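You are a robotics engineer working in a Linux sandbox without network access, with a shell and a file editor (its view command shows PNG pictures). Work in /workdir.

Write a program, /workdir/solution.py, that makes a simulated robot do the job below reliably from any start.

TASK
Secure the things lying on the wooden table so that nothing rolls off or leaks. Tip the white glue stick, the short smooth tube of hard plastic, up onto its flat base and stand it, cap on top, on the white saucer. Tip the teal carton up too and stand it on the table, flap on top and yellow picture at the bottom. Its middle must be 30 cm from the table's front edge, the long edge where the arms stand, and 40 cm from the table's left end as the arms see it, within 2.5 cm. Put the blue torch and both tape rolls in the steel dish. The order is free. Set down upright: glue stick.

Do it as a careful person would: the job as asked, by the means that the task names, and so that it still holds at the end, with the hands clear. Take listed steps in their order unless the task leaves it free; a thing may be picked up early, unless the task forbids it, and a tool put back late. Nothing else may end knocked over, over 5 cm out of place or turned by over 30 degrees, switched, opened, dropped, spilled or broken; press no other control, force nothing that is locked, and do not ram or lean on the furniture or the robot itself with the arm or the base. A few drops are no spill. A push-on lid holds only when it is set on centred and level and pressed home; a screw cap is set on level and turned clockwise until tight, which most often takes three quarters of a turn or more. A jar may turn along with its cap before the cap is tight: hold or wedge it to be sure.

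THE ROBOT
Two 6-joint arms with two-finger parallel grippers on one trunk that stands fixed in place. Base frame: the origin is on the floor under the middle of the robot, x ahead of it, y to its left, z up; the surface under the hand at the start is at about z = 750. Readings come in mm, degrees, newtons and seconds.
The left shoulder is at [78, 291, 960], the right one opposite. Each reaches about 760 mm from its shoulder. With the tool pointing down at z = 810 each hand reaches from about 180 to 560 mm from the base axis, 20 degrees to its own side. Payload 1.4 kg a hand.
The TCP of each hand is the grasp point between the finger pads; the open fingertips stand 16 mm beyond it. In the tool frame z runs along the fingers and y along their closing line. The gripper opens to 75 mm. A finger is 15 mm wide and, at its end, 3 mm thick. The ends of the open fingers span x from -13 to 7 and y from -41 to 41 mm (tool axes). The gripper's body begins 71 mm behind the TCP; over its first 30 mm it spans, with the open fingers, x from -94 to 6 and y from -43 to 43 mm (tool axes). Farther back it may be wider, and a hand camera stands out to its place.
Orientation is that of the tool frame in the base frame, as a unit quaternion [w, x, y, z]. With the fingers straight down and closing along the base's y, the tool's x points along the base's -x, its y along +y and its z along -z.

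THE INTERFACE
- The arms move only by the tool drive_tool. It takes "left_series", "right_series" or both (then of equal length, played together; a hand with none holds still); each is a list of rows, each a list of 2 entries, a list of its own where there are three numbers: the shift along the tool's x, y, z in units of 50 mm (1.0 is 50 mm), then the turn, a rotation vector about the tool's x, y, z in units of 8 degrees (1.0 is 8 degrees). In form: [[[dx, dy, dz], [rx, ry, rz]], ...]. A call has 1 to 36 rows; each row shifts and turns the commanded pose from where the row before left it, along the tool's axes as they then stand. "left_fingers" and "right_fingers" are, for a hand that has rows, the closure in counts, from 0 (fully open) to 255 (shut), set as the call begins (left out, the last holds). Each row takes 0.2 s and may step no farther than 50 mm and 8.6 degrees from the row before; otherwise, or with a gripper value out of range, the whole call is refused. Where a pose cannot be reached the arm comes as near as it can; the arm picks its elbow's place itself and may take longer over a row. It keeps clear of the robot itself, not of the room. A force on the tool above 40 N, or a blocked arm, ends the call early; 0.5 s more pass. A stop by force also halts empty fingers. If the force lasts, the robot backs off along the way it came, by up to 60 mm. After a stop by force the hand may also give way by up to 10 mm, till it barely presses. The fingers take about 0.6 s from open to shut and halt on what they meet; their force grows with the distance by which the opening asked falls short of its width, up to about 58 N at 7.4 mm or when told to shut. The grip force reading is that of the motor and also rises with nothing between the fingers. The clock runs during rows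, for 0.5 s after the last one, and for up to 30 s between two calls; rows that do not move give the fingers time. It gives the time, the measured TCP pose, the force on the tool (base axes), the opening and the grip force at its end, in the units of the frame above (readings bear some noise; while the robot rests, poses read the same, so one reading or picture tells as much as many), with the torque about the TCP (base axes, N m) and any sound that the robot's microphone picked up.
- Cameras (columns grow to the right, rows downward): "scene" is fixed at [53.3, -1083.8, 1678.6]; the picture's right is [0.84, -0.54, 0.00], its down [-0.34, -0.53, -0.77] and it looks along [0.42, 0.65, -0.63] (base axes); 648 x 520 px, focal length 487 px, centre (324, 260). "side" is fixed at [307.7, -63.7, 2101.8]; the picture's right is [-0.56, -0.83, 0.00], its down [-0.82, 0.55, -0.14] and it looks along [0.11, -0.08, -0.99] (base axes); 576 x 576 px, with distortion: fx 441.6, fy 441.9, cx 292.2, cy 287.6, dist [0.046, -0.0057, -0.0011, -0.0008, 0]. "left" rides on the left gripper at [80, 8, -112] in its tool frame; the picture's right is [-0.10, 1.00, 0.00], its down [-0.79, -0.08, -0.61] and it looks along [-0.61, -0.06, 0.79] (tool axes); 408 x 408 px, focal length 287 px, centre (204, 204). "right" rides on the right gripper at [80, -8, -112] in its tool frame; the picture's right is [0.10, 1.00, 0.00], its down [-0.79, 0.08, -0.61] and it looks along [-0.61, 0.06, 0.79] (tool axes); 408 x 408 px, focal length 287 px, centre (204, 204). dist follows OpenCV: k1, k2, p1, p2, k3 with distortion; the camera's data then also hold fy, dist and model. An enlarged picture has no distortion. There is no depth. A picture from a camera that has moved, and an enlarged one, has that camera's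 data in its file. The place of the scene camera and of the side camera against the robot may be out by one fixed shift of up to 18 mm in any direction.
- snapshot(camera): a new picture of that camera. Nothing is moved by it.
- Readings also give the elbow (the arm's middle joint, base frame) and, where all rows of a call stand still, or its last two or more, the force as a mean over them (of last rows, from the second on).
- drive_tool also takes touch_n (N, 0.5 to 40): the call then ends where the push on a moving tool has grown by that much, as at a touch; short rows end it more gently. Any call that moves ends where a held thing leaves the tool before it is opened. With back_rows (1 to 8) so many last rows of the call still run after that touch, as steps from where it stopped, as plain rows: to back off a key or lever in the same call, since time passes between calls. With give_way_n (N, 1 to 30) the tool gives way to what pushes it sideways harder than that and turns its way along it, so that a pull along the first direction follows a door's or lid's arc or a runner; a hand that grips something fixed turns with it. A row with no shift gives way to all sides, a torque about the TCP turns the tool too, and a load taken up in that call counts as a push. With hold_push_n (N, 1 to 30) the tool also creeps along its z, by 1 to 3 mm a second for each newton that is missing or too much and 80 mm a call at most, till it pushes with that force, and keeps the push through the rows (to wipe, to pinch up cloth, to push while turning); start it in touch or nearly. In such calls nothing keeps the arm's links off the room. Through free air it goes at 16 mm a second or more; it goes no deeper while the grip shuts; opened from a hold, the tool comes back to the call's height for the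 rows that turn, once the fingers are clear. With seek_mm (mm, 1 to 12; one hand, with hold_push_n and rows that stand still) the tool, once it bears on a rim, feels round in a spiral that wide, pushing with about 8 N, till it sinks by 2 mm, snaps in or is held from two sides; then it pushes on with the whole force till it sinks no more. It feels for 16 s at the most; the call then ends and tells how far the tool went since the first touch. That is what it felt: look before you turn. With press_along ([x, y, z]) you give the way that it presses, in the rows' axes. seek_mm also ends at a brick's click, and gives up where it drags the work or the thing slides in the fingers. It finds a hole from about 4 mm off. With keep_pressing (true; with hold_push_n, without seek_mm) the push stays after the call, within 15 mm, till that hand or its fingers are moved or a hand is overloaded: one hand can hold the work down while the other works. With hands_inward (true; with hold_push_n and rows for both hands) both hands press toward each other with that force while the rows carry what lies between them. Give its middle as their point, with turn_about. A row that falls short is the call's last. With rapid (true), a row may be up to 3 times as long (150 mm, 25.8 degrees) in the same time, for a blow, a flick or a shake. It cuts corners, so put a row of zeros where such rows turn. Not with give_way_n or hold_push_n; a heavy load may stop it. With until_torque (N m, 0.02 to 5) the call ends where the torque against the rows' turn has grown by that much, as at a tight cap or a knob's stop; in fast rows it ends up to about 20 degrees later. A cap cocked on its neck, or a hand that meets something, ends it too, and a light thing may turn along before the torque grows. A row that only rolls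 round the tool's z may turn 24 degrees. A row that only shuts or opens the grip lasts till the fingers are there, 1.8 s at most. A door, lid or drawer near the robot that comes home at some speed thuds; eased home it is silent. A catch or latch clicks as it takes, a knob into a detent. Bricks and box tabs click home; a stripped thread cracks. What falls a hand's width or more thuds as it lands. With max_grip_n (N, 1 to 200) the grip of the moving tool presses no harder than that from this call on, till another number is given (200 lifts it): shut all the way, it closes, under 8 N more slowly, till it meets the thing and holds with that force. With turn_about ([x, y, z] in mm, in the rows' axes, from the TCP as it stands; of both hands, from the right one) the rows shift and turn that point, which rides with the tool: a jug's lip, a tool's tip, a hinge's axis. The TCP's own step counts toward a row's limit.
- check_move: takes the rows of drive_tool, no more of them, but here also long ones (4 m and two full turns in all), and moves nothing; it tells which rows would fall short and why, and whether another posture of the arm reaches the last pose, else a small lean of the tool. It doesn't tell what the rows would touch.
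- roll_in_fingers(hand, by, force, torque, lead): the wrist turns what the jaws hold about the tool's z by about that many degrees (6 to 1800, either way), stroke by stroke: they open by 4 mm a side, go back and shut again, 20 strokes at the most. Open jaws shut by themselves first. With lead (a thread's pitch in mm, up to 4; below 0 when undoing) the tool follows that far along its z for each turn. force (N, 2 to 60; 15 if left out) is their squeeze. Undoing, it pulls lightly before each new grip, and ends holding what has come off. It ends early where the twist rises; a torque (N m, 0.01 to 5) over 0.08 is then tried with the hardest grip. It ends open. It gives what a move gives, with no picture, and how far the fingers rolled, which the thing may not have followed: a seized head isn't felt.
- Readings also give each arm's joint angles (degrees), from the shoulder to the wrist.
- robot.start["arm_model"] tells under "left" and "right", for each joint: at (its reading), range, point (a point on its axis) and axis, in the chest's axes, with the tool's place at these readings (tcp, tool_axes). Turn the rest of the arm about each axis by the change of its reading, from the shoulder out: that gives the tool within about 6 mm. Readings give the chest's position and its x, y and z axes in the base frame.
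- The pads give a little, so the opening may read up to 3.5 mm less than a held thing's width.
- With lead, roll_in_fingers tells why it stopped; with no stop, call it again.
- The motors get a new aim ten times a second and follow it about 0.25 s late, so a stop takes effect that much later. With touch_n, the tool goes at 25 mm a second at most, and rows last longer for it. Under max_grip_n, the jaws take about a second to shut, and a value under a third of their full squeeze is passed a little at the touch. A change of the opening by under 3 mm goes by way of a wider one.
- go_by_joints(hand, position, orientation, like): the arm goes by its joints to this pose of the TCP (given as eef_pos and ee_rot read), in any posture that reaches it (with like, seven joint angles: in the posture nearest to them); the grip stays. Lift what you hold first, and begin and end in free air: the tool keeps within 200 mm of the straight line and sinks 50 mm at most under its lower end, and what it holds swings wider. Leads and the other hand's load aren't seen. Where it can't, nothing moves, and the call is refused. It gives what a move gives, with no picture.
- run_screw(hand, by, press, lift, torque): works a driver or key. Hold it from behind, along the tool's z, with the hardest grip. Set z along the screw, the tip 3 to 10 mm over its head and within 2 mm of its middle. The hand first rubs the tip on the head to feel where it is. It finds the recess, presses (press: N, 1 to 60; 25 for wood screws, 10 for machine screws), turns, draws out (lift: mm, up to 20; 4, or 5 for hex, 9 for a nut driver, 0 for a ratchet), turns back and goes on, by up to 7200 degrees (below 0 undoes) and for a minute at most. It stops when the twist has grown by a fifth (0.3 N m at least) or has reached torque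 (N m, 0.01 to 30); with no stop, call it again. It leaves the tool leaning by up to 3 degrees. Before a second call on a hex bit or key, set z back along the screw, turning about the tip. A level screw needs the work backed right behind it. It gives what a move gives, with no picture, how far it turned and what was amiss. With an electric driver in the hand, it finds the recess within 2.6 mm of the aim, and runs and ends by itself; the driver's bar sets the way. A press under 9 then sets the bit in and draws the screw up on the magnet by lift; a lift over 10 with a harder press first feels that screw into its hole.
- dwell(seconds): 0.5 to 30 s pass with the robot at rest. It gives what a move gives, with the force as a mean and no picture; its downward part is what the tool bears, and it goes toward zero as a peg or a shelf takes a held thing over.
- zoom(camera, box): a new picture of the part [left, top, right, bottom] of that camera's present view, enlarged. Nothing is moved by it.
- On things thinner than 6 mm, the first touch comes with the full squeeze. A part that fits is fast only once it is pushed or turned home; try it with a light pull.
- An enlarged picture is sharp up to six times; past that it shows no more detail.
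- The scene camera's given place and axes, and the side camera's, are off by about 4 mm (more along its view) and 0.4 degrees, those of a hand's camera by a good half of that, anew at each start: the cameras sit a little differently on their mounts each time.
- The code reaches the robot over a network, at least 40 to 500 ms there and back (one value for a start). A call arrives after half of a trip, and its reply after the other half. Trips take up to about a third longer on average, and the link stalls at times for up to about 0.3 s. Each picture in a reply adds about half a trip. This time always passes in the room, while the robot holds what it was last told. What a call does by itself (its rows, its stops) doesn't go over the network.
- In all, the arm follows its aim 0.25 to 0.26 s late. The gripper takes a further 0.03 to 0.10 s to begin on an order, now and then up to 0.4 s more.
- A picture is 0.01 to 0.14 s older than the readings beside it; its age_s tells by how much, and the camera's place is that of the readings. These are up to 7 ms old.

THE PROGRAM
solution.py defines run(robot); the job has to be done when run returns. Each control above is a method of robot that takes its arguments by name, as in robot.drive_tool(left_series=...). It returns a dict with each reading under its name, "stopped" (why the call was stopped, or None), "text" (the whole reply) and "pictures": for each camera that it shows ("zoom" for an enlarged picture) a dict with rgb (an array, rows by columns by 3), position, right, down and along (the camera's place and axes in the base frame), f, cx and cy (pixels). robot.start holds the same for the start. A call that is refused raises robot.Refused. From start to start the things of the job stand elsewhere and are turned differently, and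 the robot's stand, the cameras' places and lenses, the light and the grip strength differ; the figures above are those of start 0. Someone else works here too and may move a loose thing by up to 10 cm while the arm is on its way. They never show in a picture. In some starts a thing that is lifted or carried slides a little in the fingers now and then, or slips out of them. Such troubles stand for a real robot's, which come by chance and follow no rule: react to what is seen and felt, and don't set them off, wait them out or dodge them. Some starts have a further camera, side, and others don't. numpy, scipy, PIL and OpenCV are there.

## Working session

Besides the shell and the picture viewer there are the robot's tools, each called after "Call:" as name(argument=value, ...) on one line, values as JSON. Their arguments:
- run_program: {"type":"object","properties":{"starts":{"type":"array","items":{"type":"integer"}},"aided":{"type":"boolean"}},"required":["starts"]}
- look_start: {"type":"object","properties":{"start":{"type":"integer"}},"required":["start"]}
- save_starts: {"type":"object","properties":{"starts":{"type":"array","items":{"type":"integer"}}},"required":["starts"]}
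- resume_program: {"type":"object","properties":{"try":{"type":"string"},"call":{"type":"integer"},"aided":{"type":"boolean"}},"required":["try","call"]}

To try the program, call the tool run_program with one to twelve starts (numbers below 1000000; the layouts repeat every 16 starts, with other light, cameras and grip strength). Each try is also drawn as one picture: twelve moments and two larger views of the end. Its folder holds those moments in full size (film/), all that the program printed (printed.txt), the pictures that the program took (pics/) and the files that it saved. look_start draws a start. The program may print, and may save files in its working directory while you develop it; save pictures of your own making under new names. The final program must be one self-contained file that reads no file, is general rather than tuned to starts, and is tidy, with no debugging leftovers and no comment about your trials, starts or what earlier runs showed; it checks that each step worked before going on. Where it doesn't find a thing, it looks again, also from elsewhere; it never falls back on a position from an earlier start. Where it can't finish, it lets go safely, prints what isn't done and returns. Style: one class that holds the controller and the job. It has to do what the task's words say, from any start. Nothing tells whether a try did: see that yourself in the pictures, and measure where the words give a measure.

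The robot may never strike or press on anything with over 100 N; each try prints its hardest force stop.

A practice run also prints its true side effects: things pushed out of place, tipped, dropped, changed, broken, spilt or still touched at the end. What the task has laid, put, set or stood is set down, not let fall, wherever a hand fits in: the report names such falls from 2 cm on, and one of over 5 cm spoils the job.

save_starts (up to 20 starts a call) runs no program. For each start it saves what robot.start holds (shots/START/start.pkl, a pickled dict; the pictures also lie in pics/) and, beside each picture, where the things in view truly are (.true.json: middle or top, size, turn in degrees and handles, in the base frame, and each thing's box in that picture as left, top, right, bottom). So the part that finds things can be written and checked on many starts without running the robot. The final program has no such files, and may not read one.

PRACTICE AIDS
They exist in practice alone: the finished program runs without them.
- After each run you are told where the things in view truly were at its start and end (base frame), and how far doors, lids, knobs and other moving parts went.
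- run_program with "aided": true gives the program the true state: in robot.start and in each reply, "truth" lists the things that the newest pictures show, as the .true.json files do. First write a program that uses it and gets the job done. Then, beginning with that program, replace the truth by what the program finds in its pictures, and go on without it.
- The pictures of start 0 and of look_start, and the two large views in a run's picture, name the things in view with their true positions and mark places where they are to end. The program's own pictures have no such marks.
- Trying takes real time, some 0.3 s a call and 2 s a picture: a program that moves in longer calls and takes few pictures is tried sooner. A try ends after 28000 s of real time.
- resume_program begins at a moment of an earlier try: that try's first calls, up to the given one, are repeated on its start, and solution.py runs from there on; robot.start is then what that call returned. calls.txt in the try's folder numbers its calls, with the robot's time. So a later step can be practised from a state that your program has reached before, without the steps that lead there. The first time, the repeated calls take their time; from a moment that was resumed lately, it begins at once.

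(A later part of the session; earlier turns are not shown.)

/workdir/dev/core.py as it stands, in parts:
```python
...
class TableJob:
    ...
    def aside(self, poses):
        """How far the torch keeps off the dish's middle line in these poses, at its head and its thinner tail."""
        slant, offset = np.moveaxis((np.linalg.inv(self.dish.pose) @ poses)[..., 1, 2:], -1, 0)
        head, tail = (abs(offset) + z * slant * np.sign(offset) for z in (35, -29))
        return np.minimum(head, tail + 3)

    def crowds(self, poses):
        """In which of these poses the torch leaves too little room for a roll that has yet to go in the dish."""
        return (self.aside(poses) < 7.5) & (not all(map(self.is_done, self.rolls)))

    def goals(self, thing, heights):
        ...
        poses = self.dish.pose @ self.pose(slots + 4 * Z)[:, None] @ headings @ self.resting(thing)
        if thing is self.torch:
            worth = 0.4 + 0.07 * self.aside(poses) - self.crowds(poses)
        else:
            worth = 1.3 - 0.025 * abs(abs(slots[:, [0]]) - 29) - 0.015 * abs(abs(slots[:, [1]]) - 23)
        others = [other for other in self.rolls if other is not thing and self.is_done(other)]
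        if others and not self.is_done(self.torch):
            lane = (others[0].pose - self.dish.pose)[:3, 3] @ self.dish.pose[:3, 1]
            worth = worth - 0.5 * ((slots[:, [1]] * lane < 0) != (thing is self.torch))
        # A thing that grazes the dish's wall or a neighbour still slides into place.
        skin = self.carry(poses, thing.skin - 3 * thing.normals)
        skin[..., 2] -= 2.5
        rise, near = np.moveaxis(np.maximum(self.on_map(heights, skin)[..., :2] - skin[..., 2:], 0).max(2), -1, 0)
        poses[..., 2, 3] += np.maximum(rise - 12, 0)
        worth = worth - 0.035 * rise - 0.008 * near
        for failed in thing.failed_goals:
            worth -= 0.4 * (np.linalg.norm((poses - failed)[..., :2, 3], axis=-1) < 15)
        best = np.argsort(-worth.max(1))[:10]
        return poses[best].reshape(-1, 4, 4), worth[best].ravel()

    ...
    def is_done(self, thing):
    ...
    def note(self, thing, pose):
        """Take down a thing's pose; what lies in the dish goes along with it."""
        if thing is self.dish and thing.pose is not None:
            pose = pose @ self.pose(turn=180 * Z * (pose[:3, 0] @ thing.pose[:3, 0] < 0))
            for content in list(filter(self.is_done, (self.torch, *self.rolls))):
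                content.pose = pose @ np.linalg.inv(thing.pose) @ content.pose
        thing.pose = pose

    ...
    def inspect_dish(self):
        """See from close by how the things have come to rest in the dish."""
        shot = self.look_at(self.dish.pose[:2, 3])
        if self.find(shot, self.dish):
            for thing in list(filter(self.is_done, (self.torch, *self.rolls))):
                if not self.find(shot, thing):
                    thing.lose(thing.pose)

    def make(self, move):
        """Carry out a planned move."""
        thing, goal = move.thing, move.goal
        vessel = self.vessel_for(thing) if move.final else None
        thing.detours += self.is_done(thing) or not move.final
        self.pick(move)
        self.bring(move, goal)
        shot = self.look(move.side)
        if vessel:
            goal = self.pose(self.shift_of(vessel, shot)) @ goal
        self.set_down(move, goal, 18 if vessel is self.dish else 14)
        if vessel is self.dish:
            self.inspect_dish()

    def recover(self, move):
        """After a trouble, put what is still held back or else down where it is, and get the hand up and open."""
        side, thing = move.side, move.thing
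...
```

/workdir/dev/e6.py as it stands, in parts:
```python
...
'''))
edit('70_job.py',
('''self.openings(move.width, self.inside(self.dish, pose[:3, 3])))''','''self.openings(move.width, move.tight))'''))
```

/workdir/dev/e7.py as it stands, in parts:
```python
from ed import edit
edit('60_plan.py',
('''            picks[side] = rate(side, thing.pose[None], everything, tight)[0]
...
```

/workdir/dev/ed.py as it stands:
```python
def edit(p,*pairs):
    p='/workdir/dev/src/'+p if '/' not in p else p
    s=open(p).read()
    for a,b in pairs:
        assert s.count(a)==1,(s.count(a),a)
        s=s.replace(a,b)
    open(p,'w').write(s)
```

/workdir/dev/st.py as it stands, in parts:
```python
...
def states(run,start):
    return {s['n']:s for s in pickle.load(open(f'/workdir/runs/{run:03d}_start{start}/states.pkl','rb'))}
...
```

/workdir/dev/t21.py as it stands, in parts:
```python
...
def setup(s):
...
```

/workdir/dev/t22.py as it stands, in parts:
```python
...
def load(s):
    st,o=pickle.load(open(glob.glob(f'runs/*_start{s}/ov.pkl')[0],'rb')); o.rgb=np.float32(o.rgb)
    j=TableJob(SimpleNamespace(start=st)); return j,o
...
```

```bash
cd /workdir/runs/048_start278506; ls; cat printed.txt | head -40; cat dbg.txt | cut -c1-220 | tail -80
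```

```text
calls.txt
d01_scene.jpg
d02_left.jpg
d03_left.jpg
d04_left.jpg
d05_left.jpg
d06_scene.jpg
d07_right.jpg
d08_right.jpg
d09_right.jpg
d10_right.jpg
d11_scene.jpg
d12_right.jpg
d13_right.jpg
d14_scene.jpg
d15_right.jpg
d16_right.jpg
d17_right.jpg
d18_right.jpg
d19_right.jpg
d20_right.jpg
d21_right.jpg
d22_right.jpg
d23_scene.jpg
d24_right.jpg
d25_right.jpg
d26_right.jpg
d27_right.jpg
d28_scene.jpg
d29_left.jpg
d30_left.jpg
d31_left.jpg
d32_left.jpg
d33_scene.jpg
d34_left.jpg
d35_left.jpg
d36_left.jpg
d37_left.jpg
d38_left.jpg
d39_scene.jpg
d40_scene.jpg
d41_left.jpg
d42_left.jpg
d43_right.jpg
d44_right.jpg
d45_right.jpg
d46_right.jpg
d47_right.jpg
d48_right.jpg
d49_scene.jpg
d50_scene.jpg
d51_left.jpg
d52_left.jpg
d53_right.jpg
d54_right.jpg
d55_right.jpg
d56_right.jpg
d57_right.jpg
d58_right.jpg
d59_right.jpg
d60_right.jpg
d61_right.jpg
d62_scene.jpg
d63_scene.jpg
d64_left.jpg
d65_left.jpg
dbg.txt
film
film.png
log.pkl
pics
printed.txt
solution.py
states.pkl
case real
corner [197.4 345.2 750. ] -0.05 sights 12
torch l stop v0.87 lean 2>2 [387. 135. 767.]
torch r goal v1.37 lean 28>28 [ 370. -318.  771.]
tape  r goal v0.78 lean 10>10 [ 323. -332.  766.]
carto r goal v1.28 lean 5>85 [497. -55. 821.]
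glue  l stop v0.89 lean 0>0 [327. 105. 760.]
glue  l goal v1.36 lean 30>60 [500. 220. 796.]
overview lost ['glue stick']
saucer (array([503., 223., 796.]), array([0., 0., 1.])) 0.97
tape  r goal v0.42 lean 0>0 [ 370. -361.  777.]
Trouble: the tape roll doesn't come to rest where it should.
overview lost ['glue stick']
saucer (array([503., 223., 796.]), array([0., 0., 1.])) 1.03
tape  r goal v0.26 lean 10>10 [ 319. -332.  782.]
overview lost ['glue stick']
saucer (array([503., 223., 796.]), array([0., 0., 1.])) 0.97
All is done.
[300 t=549 cpu=38]   straight [ 214.7 -247.9  779.9] miss [0.3 0.3 0.8] F [ 1.  -0.7  2.1] w 34.7
[301 t=550 cpu=38]   straight [ 214.7 -247.9  775.9] miss [ 0.  -0.   2.7] F [-1.   1.  10.7] w 34.8
[302 t=551 cpu=38]   straight [ 214.7 -247.9  771.9] miss [-0.1 -0.2  5.6] F [-1.2  0.  15.4] w 34.8
[303 t=553 cpu=38]   straight [ 214.7 -247.9  767.9] miss [-0.2  0.1  8.6] F [-0.7 -0.5 17.3] w 34.8
[303 t=553 cpu=38]   close_in left -0.5165078300020696
[304 t=554 cpu=38]   straight [ 214.5 -247.8  776.5] miss [0.  0.4 1.1] F [ 2.  -1.   2.4] w 34.8
[305 t=556 cpu=38]   fingers 55.1 -> 54.5 0.0
[306 t=558 cpu=38]   straight [ 214.3 -247.3  829.6] miss [ 0.  -0.7 -0.1] F [ 0.4  1.1 -1.7] w 54.5
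[307 t=559 cpu=38]   fingers 75.0 -> 74.7 0.0
[308 t=562 cpu=38]   travel right [-10.  -5. 100.  80.  90.   0.] miss [-0.3  0.5  0.1 -0.   0.1 -0.2]
[314 t=568 cpu=38]   confirm scene dish [ 357.3 -327.5  750. ] d [ 0.8 -1.7] -1.6 0.92
[314 t=568 cpu=38]   confirm scene saucer [499.9 219.7 750. ] d [-0.1 -0.1] 0.0 0.91
[314 t=568 cpu=38]   confirm scene tape roll [ 210.9 -243.1  762.5] d [-3.8  4.8] 0.0 0.93
[314 t=568 cpu=38]   confirm scene carton [498.7 -45.1 821. ] d [0.1 0.5] 0.2 0.79
[314 t=568 cpu=38]   search scene torch [607.8 354.6 767. ] 0.34
[314 t=568 cpu=39]   search scene glue stick [186.9 138.3 790.8] 0.38
[314 t=568 cpu=39]   search scene tape roll [747.8 -39.5 768. ] 0.59
[314 t=568 cpu=39] overview lost ['glue stick']
[317 t=579 cpu=39]   travel left [ 10.6  17.1 100.1  42.6  91.9  15.6] miss [-0.2 -0.   0.1  0.8 -0.3 -0.1]
[318 t=579 cpu=40]   learn left True [-0.1  0.2 -0. ] left [-0.8  1.1  0.2]
[320 t=583 cpu=40]   travel left [ 23.5  23.9 105.5  33.2 119.2  64.4] miss [-0.1 -0.3  0.2 -0.1 -0.2  0.1]
[321 t=583 cpu=40]   learn left True [-0.1  0.1  0. ] left [-0.1  0.6 -0.1]
[322 t=583 cpu=41] saucer (array([503., 223., 796.]), array([0., 0., 1.])) 1.03
[322 t=583 cpu=45] tape  r goal v0.26 lean 10>10 [ 319. -332.  782.]
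[322 t=583 cpu=45]   fingers 75.0 -> 74.7 0.0
[323 t=592 cpu=45]   travel left [-10.  -5. 100.  80.  90.   0.] miss [-0.   0.1  0.  -0.2 -0.1  0.2]
[327 t=606 cpu=45]   travel right [ 22.9   5.1 139.1  42.6  89.3  -4.1] miss [ 0.2 -0.5  0.5 -0.3 -0.3  0.3]
[328 t=606 cpu=45]   learn right False [0. 0. 0.] left [-0.1  0.8 -1.1]
[328 t=606 cpu=45]   confirm right tape roll [ 210.3 -243.7  762.5] d [-4.5  4.2] 0.0 0.97
[329 t=608 cpu=45]   fingers 55.1 -> 54.8 0.0
[330 t=610 cpu=45]   straight [ 210.3 -243.7  821.8] miss [-0.5  1.  -1.7] F [ 0.2 -1.3  1.3] w 54.8
[331 t=611 cpu=45]   settle [-0.5  1.  -1.7] -> [ 1.  -0.4  1.6] [-0.1 -0.1  0.1] calls 1 bias [-0.1 -0.2 -0.1  0.3  0.1 -0.1]
[332 t=613 cpu=45]   straight [ 210.3 -243.7  806.8] miss [-1.6 -1.1  0.8] F [-0.9  0.4  1.9] w 54.8
[333 t=614 cpu=45]   straight [ 210.3 -243.7  791.8] miss [-1.8 -1.   1.1] F [-0.7  0.5  2.7] w 54.8
[334 t=615 cpu=45]   straight [ 210.3 -243.7  780. ] miss [-1.6 -1.2  0.7] F [-0.9  0.1  1.7] w 54.8
[335 t=617 cpu=45]   straight [ 210.3 -243.7  776. ] miss [-0.3 -1.   0.3] F [-0.8  0.6  0.7] w 54.8
[335 t=617 cpu=45]   close_in left None
[335 t=617 cpu=45]   settle [-0.3 -1.  -1.5] -> [-0.3 -1.  -1.5] [-0.3  0.4  0.1] calls 0 bias [-0.1 -0.2 -0.1  0.3  0.1 -0.1]
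[336 t=619 cpu=45]   fingers 0.0 -> 34.8 15.5
[338 t=622 cpu=45]   straight [ 210.3 -243.7  829.8] miss [-0.4 -0.4  0.6] F [ 0.7  0.4 -4. ] w 34.8
[338 t=622 cpu=45]   settle [-0.4 -0.4  0.6] -> [-0.4 -0.4  0.6] [ 0.  -0.1 -0. ] calls 0 bias [0. 0. 0. 0. 0. 0.]
[340 t=629 cpu=45]   travel right [-24.4   0.7 138.   37.1  79.   97.9] miss [-0.   0.1  0.2 -0.4 -0.1  0.1]
[342 t=629 cpu=45]   learn right False [0. 0. 0.] left [-0.8 -0.9 -0.2]
[342 t=629 cpu=45]   confirm right dish [ 359.6 -326.5  750. ] d [ 3.2 -0.7] -2.8 0.87
[343 t=631 cpu=45]   straight [ 321.3 -332.9  839.3] miss [-1.2  1.  -1.5] F [-0.4 -0.4  1.4] w 34.8
[344 t=632 cpu=45]   settle [-1.2  1.  -1.5] -> [-1.   0.2  0.1] [ 0.2  0.3 -0.1] calls 1 bias [-0.1 -0.1 -0.2  0.1 -0.  -0.1]
[345 t=634 cpu=45]   straight [ 321.3 -332.9  824.3] miss [-0.2  0.  -0.1] F [-0.4 -0.5  2.1] w 34.8
[346 t=635 cpu=45]   straight [ 321.3 -332.9  810.9] miss [ 0.1 -0.3 -0.6] F [ 0.  -0.5  2.4] w 34.5
[347 t=636 cpu=45]   straight [ 321.3 -332.9  804.4] miss [0.1 0.4 0.7] F [ 0.  -0.7  4.4] w 34.5
[348 t=638 cpu=45]   straight [ 321.3 -332.9  800.4] miss [ 0.5 -0.   4.3] F [-0.9  0.4  6.2] w 34.5
[349 t=639 cpu=45]   straight [ 321.3 -332.9  796.4] miss [1.  0.7 7.4] F [-3.   0.2 12. ] w 34.5
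[349 t=639 cpu=45]   close_in left 6.493094302848931
[350 t=641 cpu=45]   straight [ 322.4 -332.3  803.8] miss [0.4 0.  1.3] F [ 2.3 -0.3  1.5] w 34.8
[351 t=642 cpu=45]   fingers 43.1 -> 43.7 0.1
[352 t=644 cpu=45]   straight [ 322.1 -332.   856.8] miss [-1.1  2.   0.5] F [ 0.  -0.9 -2.8] w 43.7
[353 t=646 cpu=45]   fingers 75.0 -> 74.6 0.0
[354 t=651 cpu=45]   travel right [ -5.1   9.1 106.2  61.5  88.7  -2.1] miss [-0.1  0.4 -0.3  0.4  0.1 -0.2]
[355 t=651 cpu=45]   learn right True [ 0.  -0.1  0.1] left [ 0.  -1.   0.4]
[355 t=651 cpu=45]   confirm right dish [ 356.4 -326.1  750. ] d [-0.  -0.4] -1.3 0.82
[355 t=651 cpu=45]   confirm right torch [ 368.1 -320.9  771. ] d [0.6 1.7] 1.9 0.69
[355 t=651 cpu=46]   search right torch [ 368.1 -320.9  771. ] 0.69
[355 t=651 cpu=46]   confirm right tape roll [ 329.6 -327.7  766.5] d [3.9 7.2] -0.0 0.64
[355 t=651 cpu=46]   search right tape roll [ 333.1 -332.7  772. ] 0.62
[355 t=651 cpu=46]   confirm right tape roll [ 329.8 -327.7  766.5] d [8.7 4.8] -0.0 0.64
[355 t=651 cpu=46]   search right tape roll [ 340.8 -333.6  766.5] 0.22
[356 t=654 cpu=46]   travel right [-10.  -5. 100.  80.  90.   0.] miss [-0.6 -0.5  0.9 -0.5 -0.3 -0.6]
[362 t=660 cpu=46]   confirm scene dish [ 357.6 -327.   750. ] d [ 1.2 -0.9] 0.5 0.92
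[362 t=660 cpu=46]   confirm scene saucer [499.9 219.7 750. ] d [-0.1 -0.1] 0.0 0.91
[362 t=660 cpu=46]   confirm scene carton [498.8 -45.4 821. ] d [0.2 0.3] -0.2 0.87
[362 t=660 cpu=46]   search scene torch [616.1 355.1 767. ] 0.3
[362 t=660 cpu=48]   search scene glue stick [187.2 138.3 790.8] 0.38
[362 t=660 cpu=48]   search scene tape roll [747.7 -39.6 768. ] 0.6
[362 t=660 cpu=48]   search scene tape roll [747.7 -39.6 768. ] 0.6
[362 t=660 cpu=48] overview lost ['glue stick']
[365 t=671 cpu=48]   travel left [ 10.6  17.2 100.1  42.6  91.9  15.6] miss [ 0.2  0.4 -0.3  0.  -0.   0.3]
[366 t=671 cpu=48]   learn left True [-0.   0.2 -0.1] left [-0.3  1.3 -0.4]
[368 t=675 cpu=48]   travel left [ -2.1  15.6 118.8  17.2  65.7 -31. ] miss [ 0.  -0.1  0.1 -0.1  0.1  0.1]
[369 t=675 cpu=48]   learn left True [ 0.1  0.1 -0.2] left [-0.1  0.5 -0.9]
[370 t=675 cpu=50] saucer (array([503., 223., 796.]), array([0., 0., 1.])) 0.97
[371 t=681 cpu=50]   travel left [-10.  -5. 100.  80.  90.   0.] miss [-0.  -0.3  0.2 -0.   0.   0.1]
```

```bash
cd /workdir/dev; cat expR.py; cat build.sh; cat dbg.py | head -120; grep -n "goal v\|stop v\|Trouble" /workdir/runs/048_start278506/dbg.txt
```

```text
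from rec import Rec
from dbgcls import make_debug
def run(robot):
    import traceback
    pics={c:robot.snapshot(camera=c)['pictures'][c] for c in ('scene','left','right')}
    robot.start['pictures']=pics
    if 'arm_model' not in robot.start:
        import pickle; robot.start['arm_model']=pickle.load(open('/workdir/shots/13/start.pkl','rb'))['arm_model']
    R=Rec(robot); j=make_debug(TableJob,globals())(R)
    try: j.work()
    except Exception: print(traceback.format_exc()[-900:])
    finally: R.save(); j.finish()
#!/bin/bash
# usage: build.sh [experiment file]; without one, the plain solution
cd /workdir/dev; cat src/*.py > core.py
if [ -n "$1" ]; then (cat core.py; echo; echo "import sys; sys.path.insert(0,'/workdir/dev')"; cat $1) > ../solution.py; else cp core.py ../solution.py; fi
from rec import Rec
from dbgcls import make_debug
def run(robot):
    import traceback
    R=Rec(robot); j=make_debug(TableJob,globals())(R)
    try: j.work()
    except Exception: print(traceback.format_exc()[-900:])
    finally: R.save(); j.finish()
12:[41 t=96 cpu=9] torch l stop v0.87 lean 2>2 [387. 135. 767.]
54:[79 t=158 cpu=11] torch r goal v1.37 lean 28>28 [ 370. -318.  771.]
101:[120 t=223 cpu=13] tape  r goal v0.78 lean 10>10 [ 323. -332.  766.]
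147:[155 t=283 cpu=18] carto r goal v1.28 lean 5>85 [497. -55. 821.]
187:[190 t=346 cpu=25] glue  l stop v0.89 lean 0>0 [327. 105. 760.]
227:[223 t=403 cpu=30] glue  l goal v1.36 lean 30>60 [500. 220. 796.]
272:[267 t=484 cpu=37] tape  r goal v0.42 lean 0>0 [ 370. -361.  777.]
328:[322 t=583 cpu=45] tape  r goal v0.26 lean 10>10 [ 319. -332.  782.]
```

```bash
cd /workdir/dev; sed -n 54,146p /workdir/runs/048_start278506/dbg.txt | cut -c1-170 | grep -v "search scene\|travel\|settle"
```

```text
[79 t=158 cpu=11] torch r goal v1.37 lean 28>28 [ 370. -318.  771.]
[79 t=158 cpu=11]   fingers 75.0 -> 75.0 0.0
[82 t=170 cpu=11]   learn right True [-0.   0.7  0.9] left [ 0.4  0.4 -0.3]
[82 t=170 cpu=11]   confirm right torch [386.3 133.5 767. ] d [-0.9 -1.5] -0.3 0.86
[83 t=172 cpu=11]   fingers 49.2 -> 49.1 0.2
[84 t=173 cpu=11]   straight [404.6 138.4 819.7] miss [-1.6 -1.1  1.7] F [-2.9 -7.1  1.1] w 49.1
[86 t=176 cpu=11]   straight [404.6 138.4 804.7] miss [-0.   0.7  0.4] F [-3.8 -4.7  1.8] w 49.1
[87 t=178 cpu=11]   straight [404.6 138.4 789.7] miss [1.5 0.2 2.7] F [0.5 0.8 2. ] w 49.1
[88 t=179 cpu=11]   straight [404.6 138.4 777.1] miss [0.6 1.2 1.4] F [1.1 1.  1.8] w 49.1
[89 t=180 cpu=11]   straight [404.6 138.4 773.1] miss [ 0.2 -1.1 -2.1] F [-4.7 -7.4  1.5] w 49.1
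[89 t=180 cpu=11]   close_in left None
[91 t=184 cpu=11]   fingers 0.0 -> 28.4 29.0
[93 t=186 cpu=11]   straight [404.6 138.4 827.7] miss [-1.8 -4.  -9.8] F [-1.6 -3.3 -3.4] w 28.4
[98 t=194 cpu=11]   learn right True [-0.4  0.9 -0.9] left [-0.   2.7  0.1]
[99 t=194 cpu=11]   confirm scene dish [ 360.2 -327.2  750. ] d [ 0.7 -1.8] -0.7 0.94
[100 t=196 cpu=11]   straight [ 385.1 -330.4  821.7] miss [-0.8 -0.1  1.3] F [-1.2  0.4  1.2] w 28.4
[101 t=197 cpu=11]   straight [ 385.1 -330.4  806.7] miss [-0.5 -0.4  1.2] F [-0.9  1.4  1.6] w 28.4
[102 t=199 cpu=11]   straight [ 385.1 -330.4  792.6] miss [-0.2  0.8  1.1] F [-0.3 -0.3  3.3] w 28.4
[103 t=200 cpu=11]   straight [ 385.1 -330.4  785.6] miss [-0.9 -0.3  0.5] F [-0.4  1.   2.7] w 28.4
[104 t=201 cpu=11]   straight [ 385.1 -330.4  781.6] miss [-1.7  0.7  0.1] F [-1.3 -0.2  1.7] w 28.4
[105 t=203 cpu=11]   straight [ 385.1 -330.4  777.6] miss [-1.4 -0.1  0.9] F [0.  0.5 5.2] w 28.4
[106 t=204 cpu=11]   straight [ 385.1 -330.4  773.6] miss [-1.2 -0.1  4.5] F [-3.6  0.1  7.6] w 28.4
[107 t=205 cpu=11]   straight [ 385.1 -330.4  769.6] miss [-1.2 -0.1  7.9] F [-3.   1.3 11.8] w 28.4
[107 t=205 cpu=11]   close_in left -2.1922153847831396
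[108 t=207 cpu=11]   straight [ 383.9 -330.5  777.5] miss [ 0.2 -0.3  1.2] F [-1.8 -0.3  3.4] w 28.4
[109 t=208 cpu=11]   fingers 37.2 -> 37.7 0.0
[110 t=210 cpu=11]   straight [ 384.4 -330.5  830.6] miss [-1.8 -0.7 -1.7] F [ 0.5  0.5 -2.9] w 37.7
[111 t=212 cpu=11]   fingers 75.0 -> 74.4 0.0
[113 t=215 cpu=11]   learn right True [-0.1  0.1  0.1] left [-0.4  0.3  0.6]
[113 t=215 cpu=11]   confirm right dish [ 361.8 -325.9  750. ] d [ 2.3 -0.4] 0.2 0.82
[113 t=215 cpu=11]   confirm right torch [ 373.4 -319.8  771. ] d [ 1.1 -0.6] -0.3 0.72
[120 t=223 cpu=12]   confirm scene dish [ 362.1 -326.7  750. ] d [ 0.3 -0.8] -1.4 0.91
[120 t=223 cpu=12]   confirm scene saucer [499.9 219.8 750. ] d [-0.1 -0. ] 0.0 0.99
[120 t=223 cpu=12]   confirm scene carton [350.5  -3.9 771. ] d [ 0.  -0.2] 0.1 0.93
[120 t=223 cpu=12]   confirm scene glue stick [258.5 116.9 760. ] d [-0.  0.] -0.4 1.0
[120 t=223 cpu=12]   confirm scene tape roll [216.7  51.2 762.5] d [-0.   0.1] 0.0 0.96
[120 t=223 cpu=12]   confirm scene tape roll [ 213.2 -248.6  762.5] d [0. 0.] 0.0 0.95
[120 t=223 cpu=12] overview lost []
[120 t=223 cpu=13] tape  r goal v0.78 lean 10>10 [ 323. -332.  766.]
[120 t=223 cpu=13]   fingers 75.0 -> 74.4 0.1
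[123 t=237 cpu=13]   learn right True [ 0.   2.2 -0.1] left [-1.8  1.6  0.4]
[123 t=237 cpu=13]   confirm right tape roll [217.1  52.5 762.5] d [0.5 1.4] 0.0 0.81
[124 t=239 cpu=13]   fingers 55.1 -> 54.2 0.0
[125 t=240 cpu=13]   straight [217.1  52.5 822. ] miss [ 1.1 -0.1  0.3] F [1.1 1.7 1.5] w 54.2
[126 t=241 cpu=13]   straight [217.1  52.5 807. ] miss [0.3 0.6 0.3] F [1.3 0.1 2.2] w 54.2
[127 t=243 cpu=13]   straight [217.1  52.5 792. ] miss [ 1.   0.  -0.9] F [0.7 2.3 1.4] w 54.2
[128 t=244 cpu=13]   straight [217.1  52.5 781.1] miss [-0.3 -1.5 -2. ] F [-1.5 -4.2  2.1] w 54.2
[128 t=244 cpu=13]   close_in left None
[129 t=247 cpu=13]   fingers 0.0 -> 34.2 16.5
[131 t=249 cpu=13]   straight [217.1  52.5 830. ] miss [ 0.8 -0.4 -1.6] F [ 1.2  1.8 -3.4] w 34.2
[135 t=254 cpu=13]   learn right True [-0.2 -0.1 -0.1] left [-0.7 -0.6 -0.5]
[135 t=254 cpu=13]   confirm right dish [ 361.9 -327.6  750. ] d [ 0.1 -1.7] -1.9 0.92
[136 t=256 cpu=13]   straight [ 322.7 -332.9  824. ] miss [ 0.7 -1.2 -1.9] F [-0.4  0.4  1.5] w 34.2
[138 t=259 cpu=13]   straight [ 322.7 -332.9  809. ] miss [-1.2 -0.4  4.7] F [-1.2  0.8  6.7] w 34.2
[139 t=261 cpu=13]   straight [ 322.7 -332.9  794. ] miss [ 1.1  0.2 -0. ] F [-0.3  0.5  1.7] w 33.9
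[140 t=262 cpu=13]   straight [ 322.7 -332.9  788. ] miss [0.7 0.1 0.4] F [ 1.1 -0.4  0.2] w 33.9
[141 t=263 cpu=13]   straight [ 322.7 -332.9  784. ] miss [1.7 0.2 2.6] F [-4.8  0.2  3.5] w 33.9
[142 t=264 cpu=13]   straight [ 322.7 -332.9  780. ] miss [ 2.3 -0.6  5.9] F [-1.3  0.2  7.1] w 33.9
[142 t=264 cpu=13]   close_in left 3.8725804440151705
[143 t=266 cpu=13]   straight [ 325.  -333.5  785.8] miss [ 0.2 -0.3  0.9] F [-0.3  0.6  0.7] w 33.9
[144 t=267 cpu=13]   fingers 43.1 -> 42.8 0.0
[145 t=269 cpu=13]   straight [ 325.2 -333.8  838.7] miss [ 0.4  0.1 -0.3] F [ 0.4 -0.1 -2.4] w 42.8
[146 t=271 cpu=13]   fingers 75.0 -> 74.9 0.2
[148 t=274 cpu=14]   learn right True [-0.  -0.1  0.1] left [-0.1 -0.3  0.2]
[148 t=274 cpu=14]   confirm right dish [ 356.5 -325.7  750. ] d [-5.3  0.1] 4.9 0.8
[148 t=274 cpu=14]   confirm right torch [ 367.5 -321.9  771. ] d [-0.  -3.2] -4.6 0.68
[148 t=274 cpu=14]   search right torch [ 367.5 -321.9  771. ] 0.68
[148 t=274 cpu=14]   confirm right tape roll [ 325.9 -335.2  766.5] d [7.8 0.9] 0.0 0.89
[155 t=283 cpu=14]   confirm scene dish [ 357.1 -327.4  750. ] d [ 0.6 -1.7] -1.2 0.92
[155 t=283 cpu=14]   confirm scene saucer [500.  219.8 750. ] d [-0.  -0.1] 0.0 0.98
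[155 t=283 cpu=14]   confirm scene carton [350.4  -3.8 771. ] d [ 0.  -0.1] 0.1 0.93
[155 t=283 cpu=14]   confirm scene glue stick [258.3 116.9 760. ] d [-0.2 -0. ] 0.3 0.99
[155 t=283 cpu=14]   confirm scene tape roll [ 213.2 -248.6  762.5] d [0. 0.] 0.0 0.94
[155 t=283 cpu=15] overview lost []
```

```bash
cd /workdir/dev; cat > e1.py <<'EOF'
from ed import edit
edit('60_plan.py',
("""        return (self.aside(poses) < 7.5) & (not all(map(self.is_done, self.rolls)))
""","""        needs = [11 if roll.failed_goals else 7.5 for roll in self.rolls if not self.is_done(roll)]
        return self.aside(poses) < max(needs, default=-np.inf)
"""),
("""            worth = worth - 0.5 * ((slots[:, [1]] * lane < 0) != (thing is self.torch))
""","""            worth = worth - 0.5 * ((slots[:, [1]] * lane < 0) != (thing is self.torch))
        for other in others:
            worth = worth - (np.linalg.norm((poses - other.pose)[..., :2, 3], axis=-1) < 26)
"""))
edit('70_job.py',
("""        if vessel is self.dish:
            self.inspect_dish()
""","""        if vessel is self.dish:
            for roll in self.rolls:
                roll.failed_goals.clear()
            self.inspect_dish()
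"""))
EOF
PYTHONPATH=. python e1.py; ./build.sh; cat dbgcls.py; grep -n "failed_goals" core.py; sed -n '/^class /,/def pose/p' core.py | head -120
```

```text
import numpy as np, cv2, time, pickle, os
from types import SimpleNamespace
from viz import draw
def make_debug(Base,G,outdir='.'):
    np.set_printoptions(precision=1,suppress=True,linewidth=200)
    class D(Base):
        def __init__(s,r):
            s.lines=[]; s.n=0; s.t0=time.process_time(); s.insearch=False; s.states=[]; super().__init__(r)
        def log(s,*a,show=False):
            n=len(s.robot.log) if not hasattr(type(s.robot),'End') else s.robot.i
            t=' '.join(str(x) for x in a); s.lines.append(f"[{n} t={s.reading['clock']:.0f} cpu={time.process_time()-s.t0:.0f}] "+t)
            if show: print(t)
        def finish(s):
            open(outdir+'/dbg.txt','w').write('\n'.join(s.lines)+'\n'); pickle.dump(s.states,open(outdir+'/states.pkl','wb'))
        def rel(s,p): return (p[:3,3]-s.corner[:3,3])@s.corner[:3,:3]
        def save(s,shot,things,tag):
            im=draw(s,shot,things)
            for part in getattr(shot,'hidden',()):
                cv2.polylines(im,[cv2.convexHull(np.int32(np.clip(s.project(shot,part),-5000,5000)))],True,(255,128,0),1)
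            cv2.putText(im,tag,(4,16),0,.55,(0,255,255),2); s.n+=1
            cv2.imwrite(f'{outdir}/d{s.n:02d}_{shot.camera}.jpg',im)
            sh=SimpleNamespace(**{k:v for k,v in vars(shot).items() if k not in('masks','light')}); sh.rgb=np.uint8(np.clip(shot.rgb,0,255))
            s.states.append(dict(n=s.n,tag=tag,shot=sh,poses=[t.pose for t in s.things],corner=s.corner,wood=dict(s.wood),
                                 tool={k:s.tool(k) for k in('left','right')},move=getattr(s,'mv',None)))
        def find_corner(s,shot):
            super().find_corner(shot); s.log('corner',s.corner[:3,3],s.turn_of(s.corner)[2].round(2),'sights',len(s.sights),show=True)
            for k in s.errors: s.log(k,s.errors[k],len(s.fingertips[k]))
        def search(s,shot,thing,*a):
            s.insearch=True; r=super().search(shot,thing,*a); s.insearch=False
            s.log('  search',shot.camera,thing.name,None if r[0] is None else r[0][:3,3],round(float(r[1]),2)); thing.match=max(r[1],getattr(thing,'match',0)); return r
        def confirm(s,shot,thing,pose,new=False):
            p,m=super().confirm(shot,thing,pose,new)
            if not s.insearch:
                s.log('  confirm',shot.camera,thing.name,p[:3,3],'d',(p-pose)[:2,3],s.turn_of(p@np.linalg.inv(pose))[2].round(1),round(float(m),2))
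                thing.match=m
                if shot.camera!='scene' or shot.rgb.shape[:2]==s.robot.start['pictures']['scene']['rgb'].shape[:2]: s.save(shot,[SimpleNamespace(**{**vars(thing),'pose':p,'match':m})],thing.name)
            return p,m
        def map_clutter(s,shot,lost):
            super().map_clutter(shot,lost)
            if getattr(s,'lastov',None) is shot: return
            s.lastov=shot; s.log('overview lost',[t.name for t in lost],show=bool(lost)); s.save(shot,s.things,'overview')
        def make(s,m):
            a=m.thing.pose@m.grasp; b=m.goal@m.grasp; L=lambda a:round(float(np.degrees(np.arccos(np.clip(-a[2,2],-1,1)))))
            s.cur=m; s.mv=dict(name=m.thing.name,side=m.side,grasp=m.grasp,goal=m.goal,final=m.final,width=m.width)
            s.log(f'{m.thing.name[:5]} {m.side[0]} {"goal" if m.final else "stop"} v{m.value:.2f} lean {L(a)}>{L(b)}',m.goal[:3,3].round(),show=True)
            super().make(m)
        def settle(s,side,target,*a):
            n=len(s.robot.log); d0=(s.tool(side)-target)[:3,3]; r=super().settle(side,target,*a)
            s.log('  settle',d0,'->',(s.tool(side)-target)[:3,3],s.turn_of(s.tool(side)@np.linalg.inv(target)),'calls',len(s.robot.log)-n,'bias',s.bias[side]); return r
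        def straight(s,side,target,*a,**k):
            super().straight(side,target,*a,**k)
            s.log('  straight',target[:3,3],'miss',(s.tool(side)-target)[:3,3],'F',np.array(s.reading[side+'_ft_force']),'w',s.reading[side+'_width'])
        def travel(s,side,joints,*a):
            super().travel(side,joints,*a); s.log('  travel',side,np.array(joints),'miss',s.joints(side)-joints)
        def set_fingers(s,side,o,*a):
            r=super().set_fingers(side,o,*a); s.log('  fingers',round(float(o),1),'->',s.reading[side+'_width'],s.reading[side+'_grip_force'])
            if o==0: s.heldpic(s.cur,'gripped')
        def send(s,*a,**k):
            try: super().send(*a,**k)
            except s.Trouble as e: s.log('  STOP',e); raise
        def learn_from(s,shot,search=False):
            a=s.tool_at(shot.camera,shot.joints); r=super().learn_from(shot,search)
            if s.corner is not None: s.log('  learn',shot.camera,r,(s.tool_at(shot.camera,shot.joints)-a)[:3,3],'left',(shot.pose@np.linalg.inv(s.mount(shot.camera))-s.tool_at(shot.camera,shot.joints))[:3,3])
            return r
        def close_in(s,*a):
            r=super().close_in(*a); s.log('  close_in left',r); return r
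        def heldpic(s,m,tag):
            sh=s.hide_robot(s.picture(m.side)); p=s.tool(m.side)@np.linalg.inv(m.grasp)
            s.save(sh,[SimpleNamespace(**{**vars(m.thing),'pose':p,'match':0})],tag)
            s.states[-1]['truth']=s.robot.log[-1][2].get('truth'); s.states[-1]['width']=s.reading[m.side+'_width']
        def pick(s,m):
            super().pick(m); s.heldpic(m,'lifted')
        def bring(s,m,g):
            super().bring(m,g); s.heldpic(m,'brought')
        def refine(s,shots,thing,pose,propped=False):
            t0=time.process_time(); p,m=super().refine(shots,thing,pose,propped)
            if propped:
                s.log('propped',p[:3,3],p[:3,2].round(2).tolist(),round(float(m),2),'%.1fs'%(time.process_time()-t0),show=True)
                for sh in shots: s.save(sh,[SimpleNamespace(**{**vars(thing),'pose':p,'match':m})],'propped')
            return p,m
        def search_saucer(s,shots):
            p,m=super().search_saucer(shots)
            s.log('saucer',None if p is None else (p[:3,3].round(),p[:3,2].round(1)),round(float(m),2),show=True)
            for sh in shots: s.save(sh,[SimpleNamespace(**{**vars(s.stick),'pose':p,'match':m})],'saucer')
            return p,m
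        def recover(s,m):
            s.log('RECOVER'); super().recover(m)
    return D
110:            self.failed_grips, self.failed_goals = [], []
1113:        needs = [11 if roll.failed_goals else 7.5 for roll in self.rolls if not self.is_done(roll)]
1150:        for failed in thing.failed_goals:
1503:                roll.failed_goals.clear()
1511:            thing.failed_goals.append(move.goal)
class TableJob:
    """The controller of both arms and the job that they do."""

    class Trouble(Exception):
        """A step didn't work."""

    class Thing:
        """One of the things of the job: its shape, where it was last seen, and what has been tried with it."""

        def __init__(self, name, power=2, hollow=None, yellow=-np.inf, **shape):
            vars(self).update(shape, name=name, power=power, hollow=hollow, yellow=yellow)
            self.pose = self.lost_at = None
            self.held, self.rolled, self.detours, self.hunts = False, False, 0, 0
            self.failed_grips, self.failed_goals = [], []

        def lose(self, where):
            self.pose, self.lost_at, self.held = None, where, False

    def __init__(self, robot):
        self.robot = robot
        self.reading = robot.start
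        ranges = np.delete(robot.start["arm_model"]["left"]["range"], 2, axis=0)
        self.low, self.high = ranges.T
        self.aim = {side: self.read_pose(side) for side in SIDES}
        self.bias = {side: np.zeros(6) for side in SIDES}
        self.errors = {side: USUAL_ERRORS for side in SIDES}
        self.fingertips = {side: [] for side in SIDES}
        self.sights = []
        self.camera_error = np.zeros(6)
        self.gains = {camera: self.balance(camera) for camera in ("scene", *SIDES)}
        self.wood = dict.fromkeys(self.gains, WOOD)
        self.overview = self.grain = self.corner = self.clutter = None
        self.things = [self.model(name) for name in ("dish", "saucer", "carton", "torch", "glue stick",
                                                     "tape roll", "tape roll")]
        self.dish, self.saucer, self.carton, self.torch, self.stick, *self.rolls = self.things

    # ---------------------------------------------------------------- geometry

    @staticmethod
    def pose(at=(0, 0, 0), turn=(0, 0, 0), axes=None):
```

```bash
cd /workdir; cat > dev/t95.py <<'EOF'
import sys,glob; sys.path.insert(0,'dev')
from t21 import *
np.set_printoptions(precision=1)
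j=setup(0); A=[]
for f in sorted(glob.glob('runs/0[234]*/states.pkl')):
    try: S=pickle.load(open(f,'rb'))
    except Exception as e: continue
    out=[]
    for s in S:
        if s['tag']!='overview': continue
        for t,p in zip(j.things,s['poses']): t.pose=p
        if j.dish.pose is None or not j.is_done(j.torch): continue
        n=sum(map(j.is_done,j.rolls))
        if n<2: out.append((int(n),round(float(j.aside(j.torch.pose)),1)))
    print(f[5:-11],dict(out),end='; ')
EOF
timeout 500 python dev/t95.py
```

```text
020_start112 {0: 8.8, 1: 8.4}; 020_start116 {0: 10.4, 1: 11.8}; 028_start128 {0: 11.2, 1: 11.0}; 028_start131 {0: 8.3, 1: 8.1}; 028_start132 {0: 11.7, 1: 12.1}; 028_start141 {0: 8.7, 1: 8.9}; 029_start130 {}; 029_start134 {}; 029_start137 {}; 029_start139 {}; 030_start142 {0: 8.7, 1: 10.5}; 039_start160 {}; 039_start162 {}; 039_start163 {}; 039_start164 {}; 039_start172 {}; 039_start174 {}; 040_start160 {}; 040_start162 {}; 040_start163 {}; 040_start164 {}; 040_start172 {}; 040_start174 {0: 10.2}; 041_start160 {0: 9.1}; 041_start162 {0: 14.4}; 041_start163 {}; 041_start164 {0: 11.8}; 041_start172 {}; 041_start174 {0: 10.8}; 042_start160 {1: 14.2}; 042_start162 {0: 7.6}; 042_start163 {}; 042_start164 {}; 042_start172 {}; 042_start174 {0: 13.6}; 048_start160 {0: 13.4, 1: 12.3}; 048_start162 {0: 9.6, 1: 9.5}; 048_start163 {0: 10.3, 1: 7.8}; 048_start164 {0: 9.1, 1: 12.7}; 048_start172 {0: 13.4, 1: 11.8}; 048_start278506 {0: 12.8, 1: 7.7}; 
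```

```bash
cd /workdir/dev; cat > e1.py <<'EOF'
from ed import edit
edit('70_job.py',
("""            for roll in self.rolls:
                roll.failed_goals.clear()
""",""),
("""what lies in the dish goes along with it.""","""what lies in the dish goes along with it, and places in it are tried afresh."""),
("""            for content in list(filter(self.is_done, (self.torch, *self.rolls))):
                content.pose = pose @ np.linalg.inv(thing.pose) @ content.pose
""","""            for content in (self.torch, *self.rolls):
                content.failed_goals.clear()
                if self.is_done(content):
                    content.pose = pose @ np.linalg.inv(thing.pose) @ content.pose
"""))
EOF
PYTHONPATH=. python e1.py; ./build.sh expR.py; awk 'length>120' core.py; sed -n 255,305p ../runs/048_start278506/calls.txt | cut -c1-100; sed -n 272,312p /workdir/runs/048_start278506/dbg.txt | cut -c1-150
```

```text
255 469.8 s zoom
256 470.1 s zoom
257 470.4 s zoom
258 470.7 s zoom
259 472.4 s zoom
260 477.4 s drive_tool
261 480.3 s drive_tool
262 480.4 s zoom
263 480.8 s zoom
264 483.9 s drive_tool
265 484.1 s zoom
266 484.5 s zoom
267 492.6 s drive_tool
268 493.5 s go_by_joints
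269 498.4 s drive_tool
270 503.3 s drive_tool
271 506.4 s drive_tool
272 506.5 s zoom
273 508.2 s drive_tool
274 509.5 s drive_tool
275 511.0 s drive_tool
276 512.4 s drive_tool
277 513.7 s drive_tool
278 515.0 s drive_tool
279 516.3 s drive_tool
280 517.5 s drive_tool
281 518.9 s drive_tool
282 521.6 s drive_tool
283 521.8 s zoom
284 523.9 s drive_tool
285 524.1 s zoom
286 529.7 s drive_tool
287 529.8 s zoom
288 530.1 s zoom
289 531.6 s drive_tool
290 533.2 s drive_tool
291 534.4 s drive_tool
292 536.1 s drive_tool
293 541.6 s drive_tool
294 541.8 s zoom
295 543.4 s drive_tool
296 544.6 s drive_tool
297 546.3 s drive_tool
298 547.6 s drive_tool
299 548.9 s drive_tool
300 550.1 s drive_tool
301 551.4 s drive_tool
302 552.7 s drive_tool
303 554.2 s drive_tool
304 555.8 s drive_tool
305 557.9 s drive_tool
[267 t=484 cpu=37] tape  r goal v0.42 lean 0>0 [ 370. -361.  777.]
[267 t=484 cpu=37]   fingers 75.0 -> 75.1 0.2
[268 t=493 cpu=37]   travel left [-10.  -5. 100.  80.  90.   0.] miss [-0.1  0.1 -0.1 -0.  -0.1 -0.2]
[272 t=506 cpu=37]   travel right [ 12.   -7.4 148.4  35.6  88.4  29.9] miss [-0.2 -0.5  0.2 -0.1 -0.1 -0. ]
[273 t=506 cpu=37]   learn right True [-0.1 -0.2 -0.4] left [-0.4 -0.4 -1. ]
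[273 t=506 cpu=37]   confirm right tape roll [ 214.7 -247.9  762.5] d [1.5 0.8] 0.0 0.83
[274 t=508 cpu=37]   fingers 55.1 -> 55.0 0.0
[275 t=510 cpu=37]   straight [ 214.7 -247.9  821. ] miss [-0.3 -0.7 -0.1] F [-0.1 -0.2  2.5] w 55.0
[275 t=510 cpu=37]   settle [-0.3 -0.7 -0.1] -> [-0.3 -0.7 -0.1] [-0.2  0.2  0. ] calls 0 bias [0. 0. 0. 0. 0. 0.]
[276 t=511 cpu=37]   straight [ 214.7 -247.9  806. ] miss [-0.9  1.  -0.2] F [-2.1 -0.7  2.7] w 55.0
[277 t=512 cpu=37]   straight [ 214.7 -247.9  791. ] miss [-0.5 -0.1 -1.1] F [0.2 1.1 1.6] w 55.0
[278 t=514 cpu=37]   straight [ 214.7 -247.9  780.2] miss [-0.8  0.3 -0.7] F [-0.3  0.5  1.8] w 55.0
[279 t=515 cpu=37]   straight [ 214.7 -247.9  776.2] miss [-1.6 -0.6 -0.3] F [0.1 0.3 1.4] w 55.0
[279 t=515 cpu=37]   close_in left None
[282 t=519 cpu=37]   settle [-1.6 -0.6 -1.1] -> [1.2 0.1 1.4] [ 0.1 -0.1 -0. ] calls 3 bias [-0.1 -0.3 -0.   0.1 -0.  -0.2]
[283 t=522 cpu=37]   fingers 0.0 -> 34.7 13.5
[285 t=524 cpu=37]   straight [ 214.7 -247.9  829. ] miss [-1.2 -1.   0.2] F [-0.4  0.4 -1.6] w 34.7
[285 t=524 cpu=37]   settle [-1.2 -1.   0.2] -> [-1.2 -1.   0.2] [-0.1 -0.4  0.1] calls 0 bias [0. 0. 0. 0. 0. 0.]
[287 t=530 cpu=37]   travel right [-19.8  12.  123.9  40.7  88.9 107.4] miss [ 0.  -0.2  0.   0.5  0.1  0.1]
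[289 t=530 cpu=37]   learn right True [-0.1  0.3  0.1] left [-0.4  0.6  0.3]
[289 t=530 cpu=37]   confirm right dish [ 357.9 -328.1  750. ] d [ 1.5 -2.4] 0.3 0.9
[290 t=532 cpu=37]   straight [ 370.9 -362.3  833.3] miss [-0.1 -0.8 -0.7] F [0.1 0.7 2.1] w 34.7
[290 t=532 cpu=37]   settle [-0.1 -0.8 -0.7] -> [-0.1 -0.8 -0.7] [ 0.   0.3 -0.1] calls 0 bias [0. 0. 0. 0. 0. 0.]
[291 t=533 cpu=37]   straight [ 370.9 -362.3  818.3] miss [-0.1  0.4 -1.5] F [-0.7 -0.4  0.9] w 34.7
[292 t=534 cpu=37]   straight [ 370.9 -362.3  805.5] miss [-0.2 -0.9  5.9] F [-0.8  0.2  6.7] w 34.7
[292 t=534 cpu=37]   close_in left 20.088234921056596
[292 t=534 cpu=37] RECOVER
[293 t=536 cpu=37]   straight [ 370.7 -363.2  829. ] miss [-0.2  0.6 -0.8] F [-0.4  0.5 -3.3] w 34.7
[294 t=542 cpu=37]   travel right [ 12.1  -6.9 147.9  35.7  88.4  30.1] miss [ 0.3  0.5 -0.1 -0.3  0.   0.1]
[296 t=543 cpu=38]   straight [ 214.7 -247.9  805. ] miss [-1.4 -0.1 -2.2] F [-1.4 -0.8  2.1] w 34.7
[297 t=545 cpu=38]   settle [-1.4 -0.1 -2.2] -> [0.6 0.  0.1] [-0.1  0.  -0.1] calls 1 bias [-0.  -0.4 -0.1  0.3  0.   0. ]
[298 t=546 cpu=38]   straight [ 214.7 -247.9  791. ] miss [-0.1 -0.5  0.1] F [-1.5  0.9  2.2] w 34.7
[299 t=548 cpu=38]   straight [ 214.7 -247.9  783.9] miss [ 0.5 -0.9  0.3] F [-0.5 -0.1  2.9] w 34.7
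[300 t=549 cpu=38]   straight [ 214.7 -247.9  779.9] miss [0.3 0.3 0.8] F [ 1.  -0.7  2.1] w 34.7
[301 t=550 cpu=38]   straight [ 214.7 -247.9  775.9] miss [ 0.  -0.   2.7] F [-1.   1.  10.7] w 34.8
[302 t=551 cpu=38]   straight [ 214.7 -247.9  771.9] miss [-0.1 -0.2  5.6] F [-1.2  0.  15.4] w 34.8
[303 t=553 cpu=38]   straight [ 214.7 -247.9  767.9] miss [-0.2  0.1  8.6] F [-0.7 -0.5 17.3] w 34.8
[303 t=553 cpu=38]   close_in left -0.5165078300020696
[304 t=554 cpu=38]   straight [ 214.5 -247.8  776.5] miss [0.  0.4 1.1] F [ 2.  -1.   2.4] w 34.8
[305 t=556 cpu=38]   fingers 55.1 -> 54.5 0.0
[306 t=558 cpu=38]   straight [ 214.3 -247.3  829.6] miss [ 0.  -0.7 -0.1] F [ 0.4  1.1 -1.7] w 54.5
```

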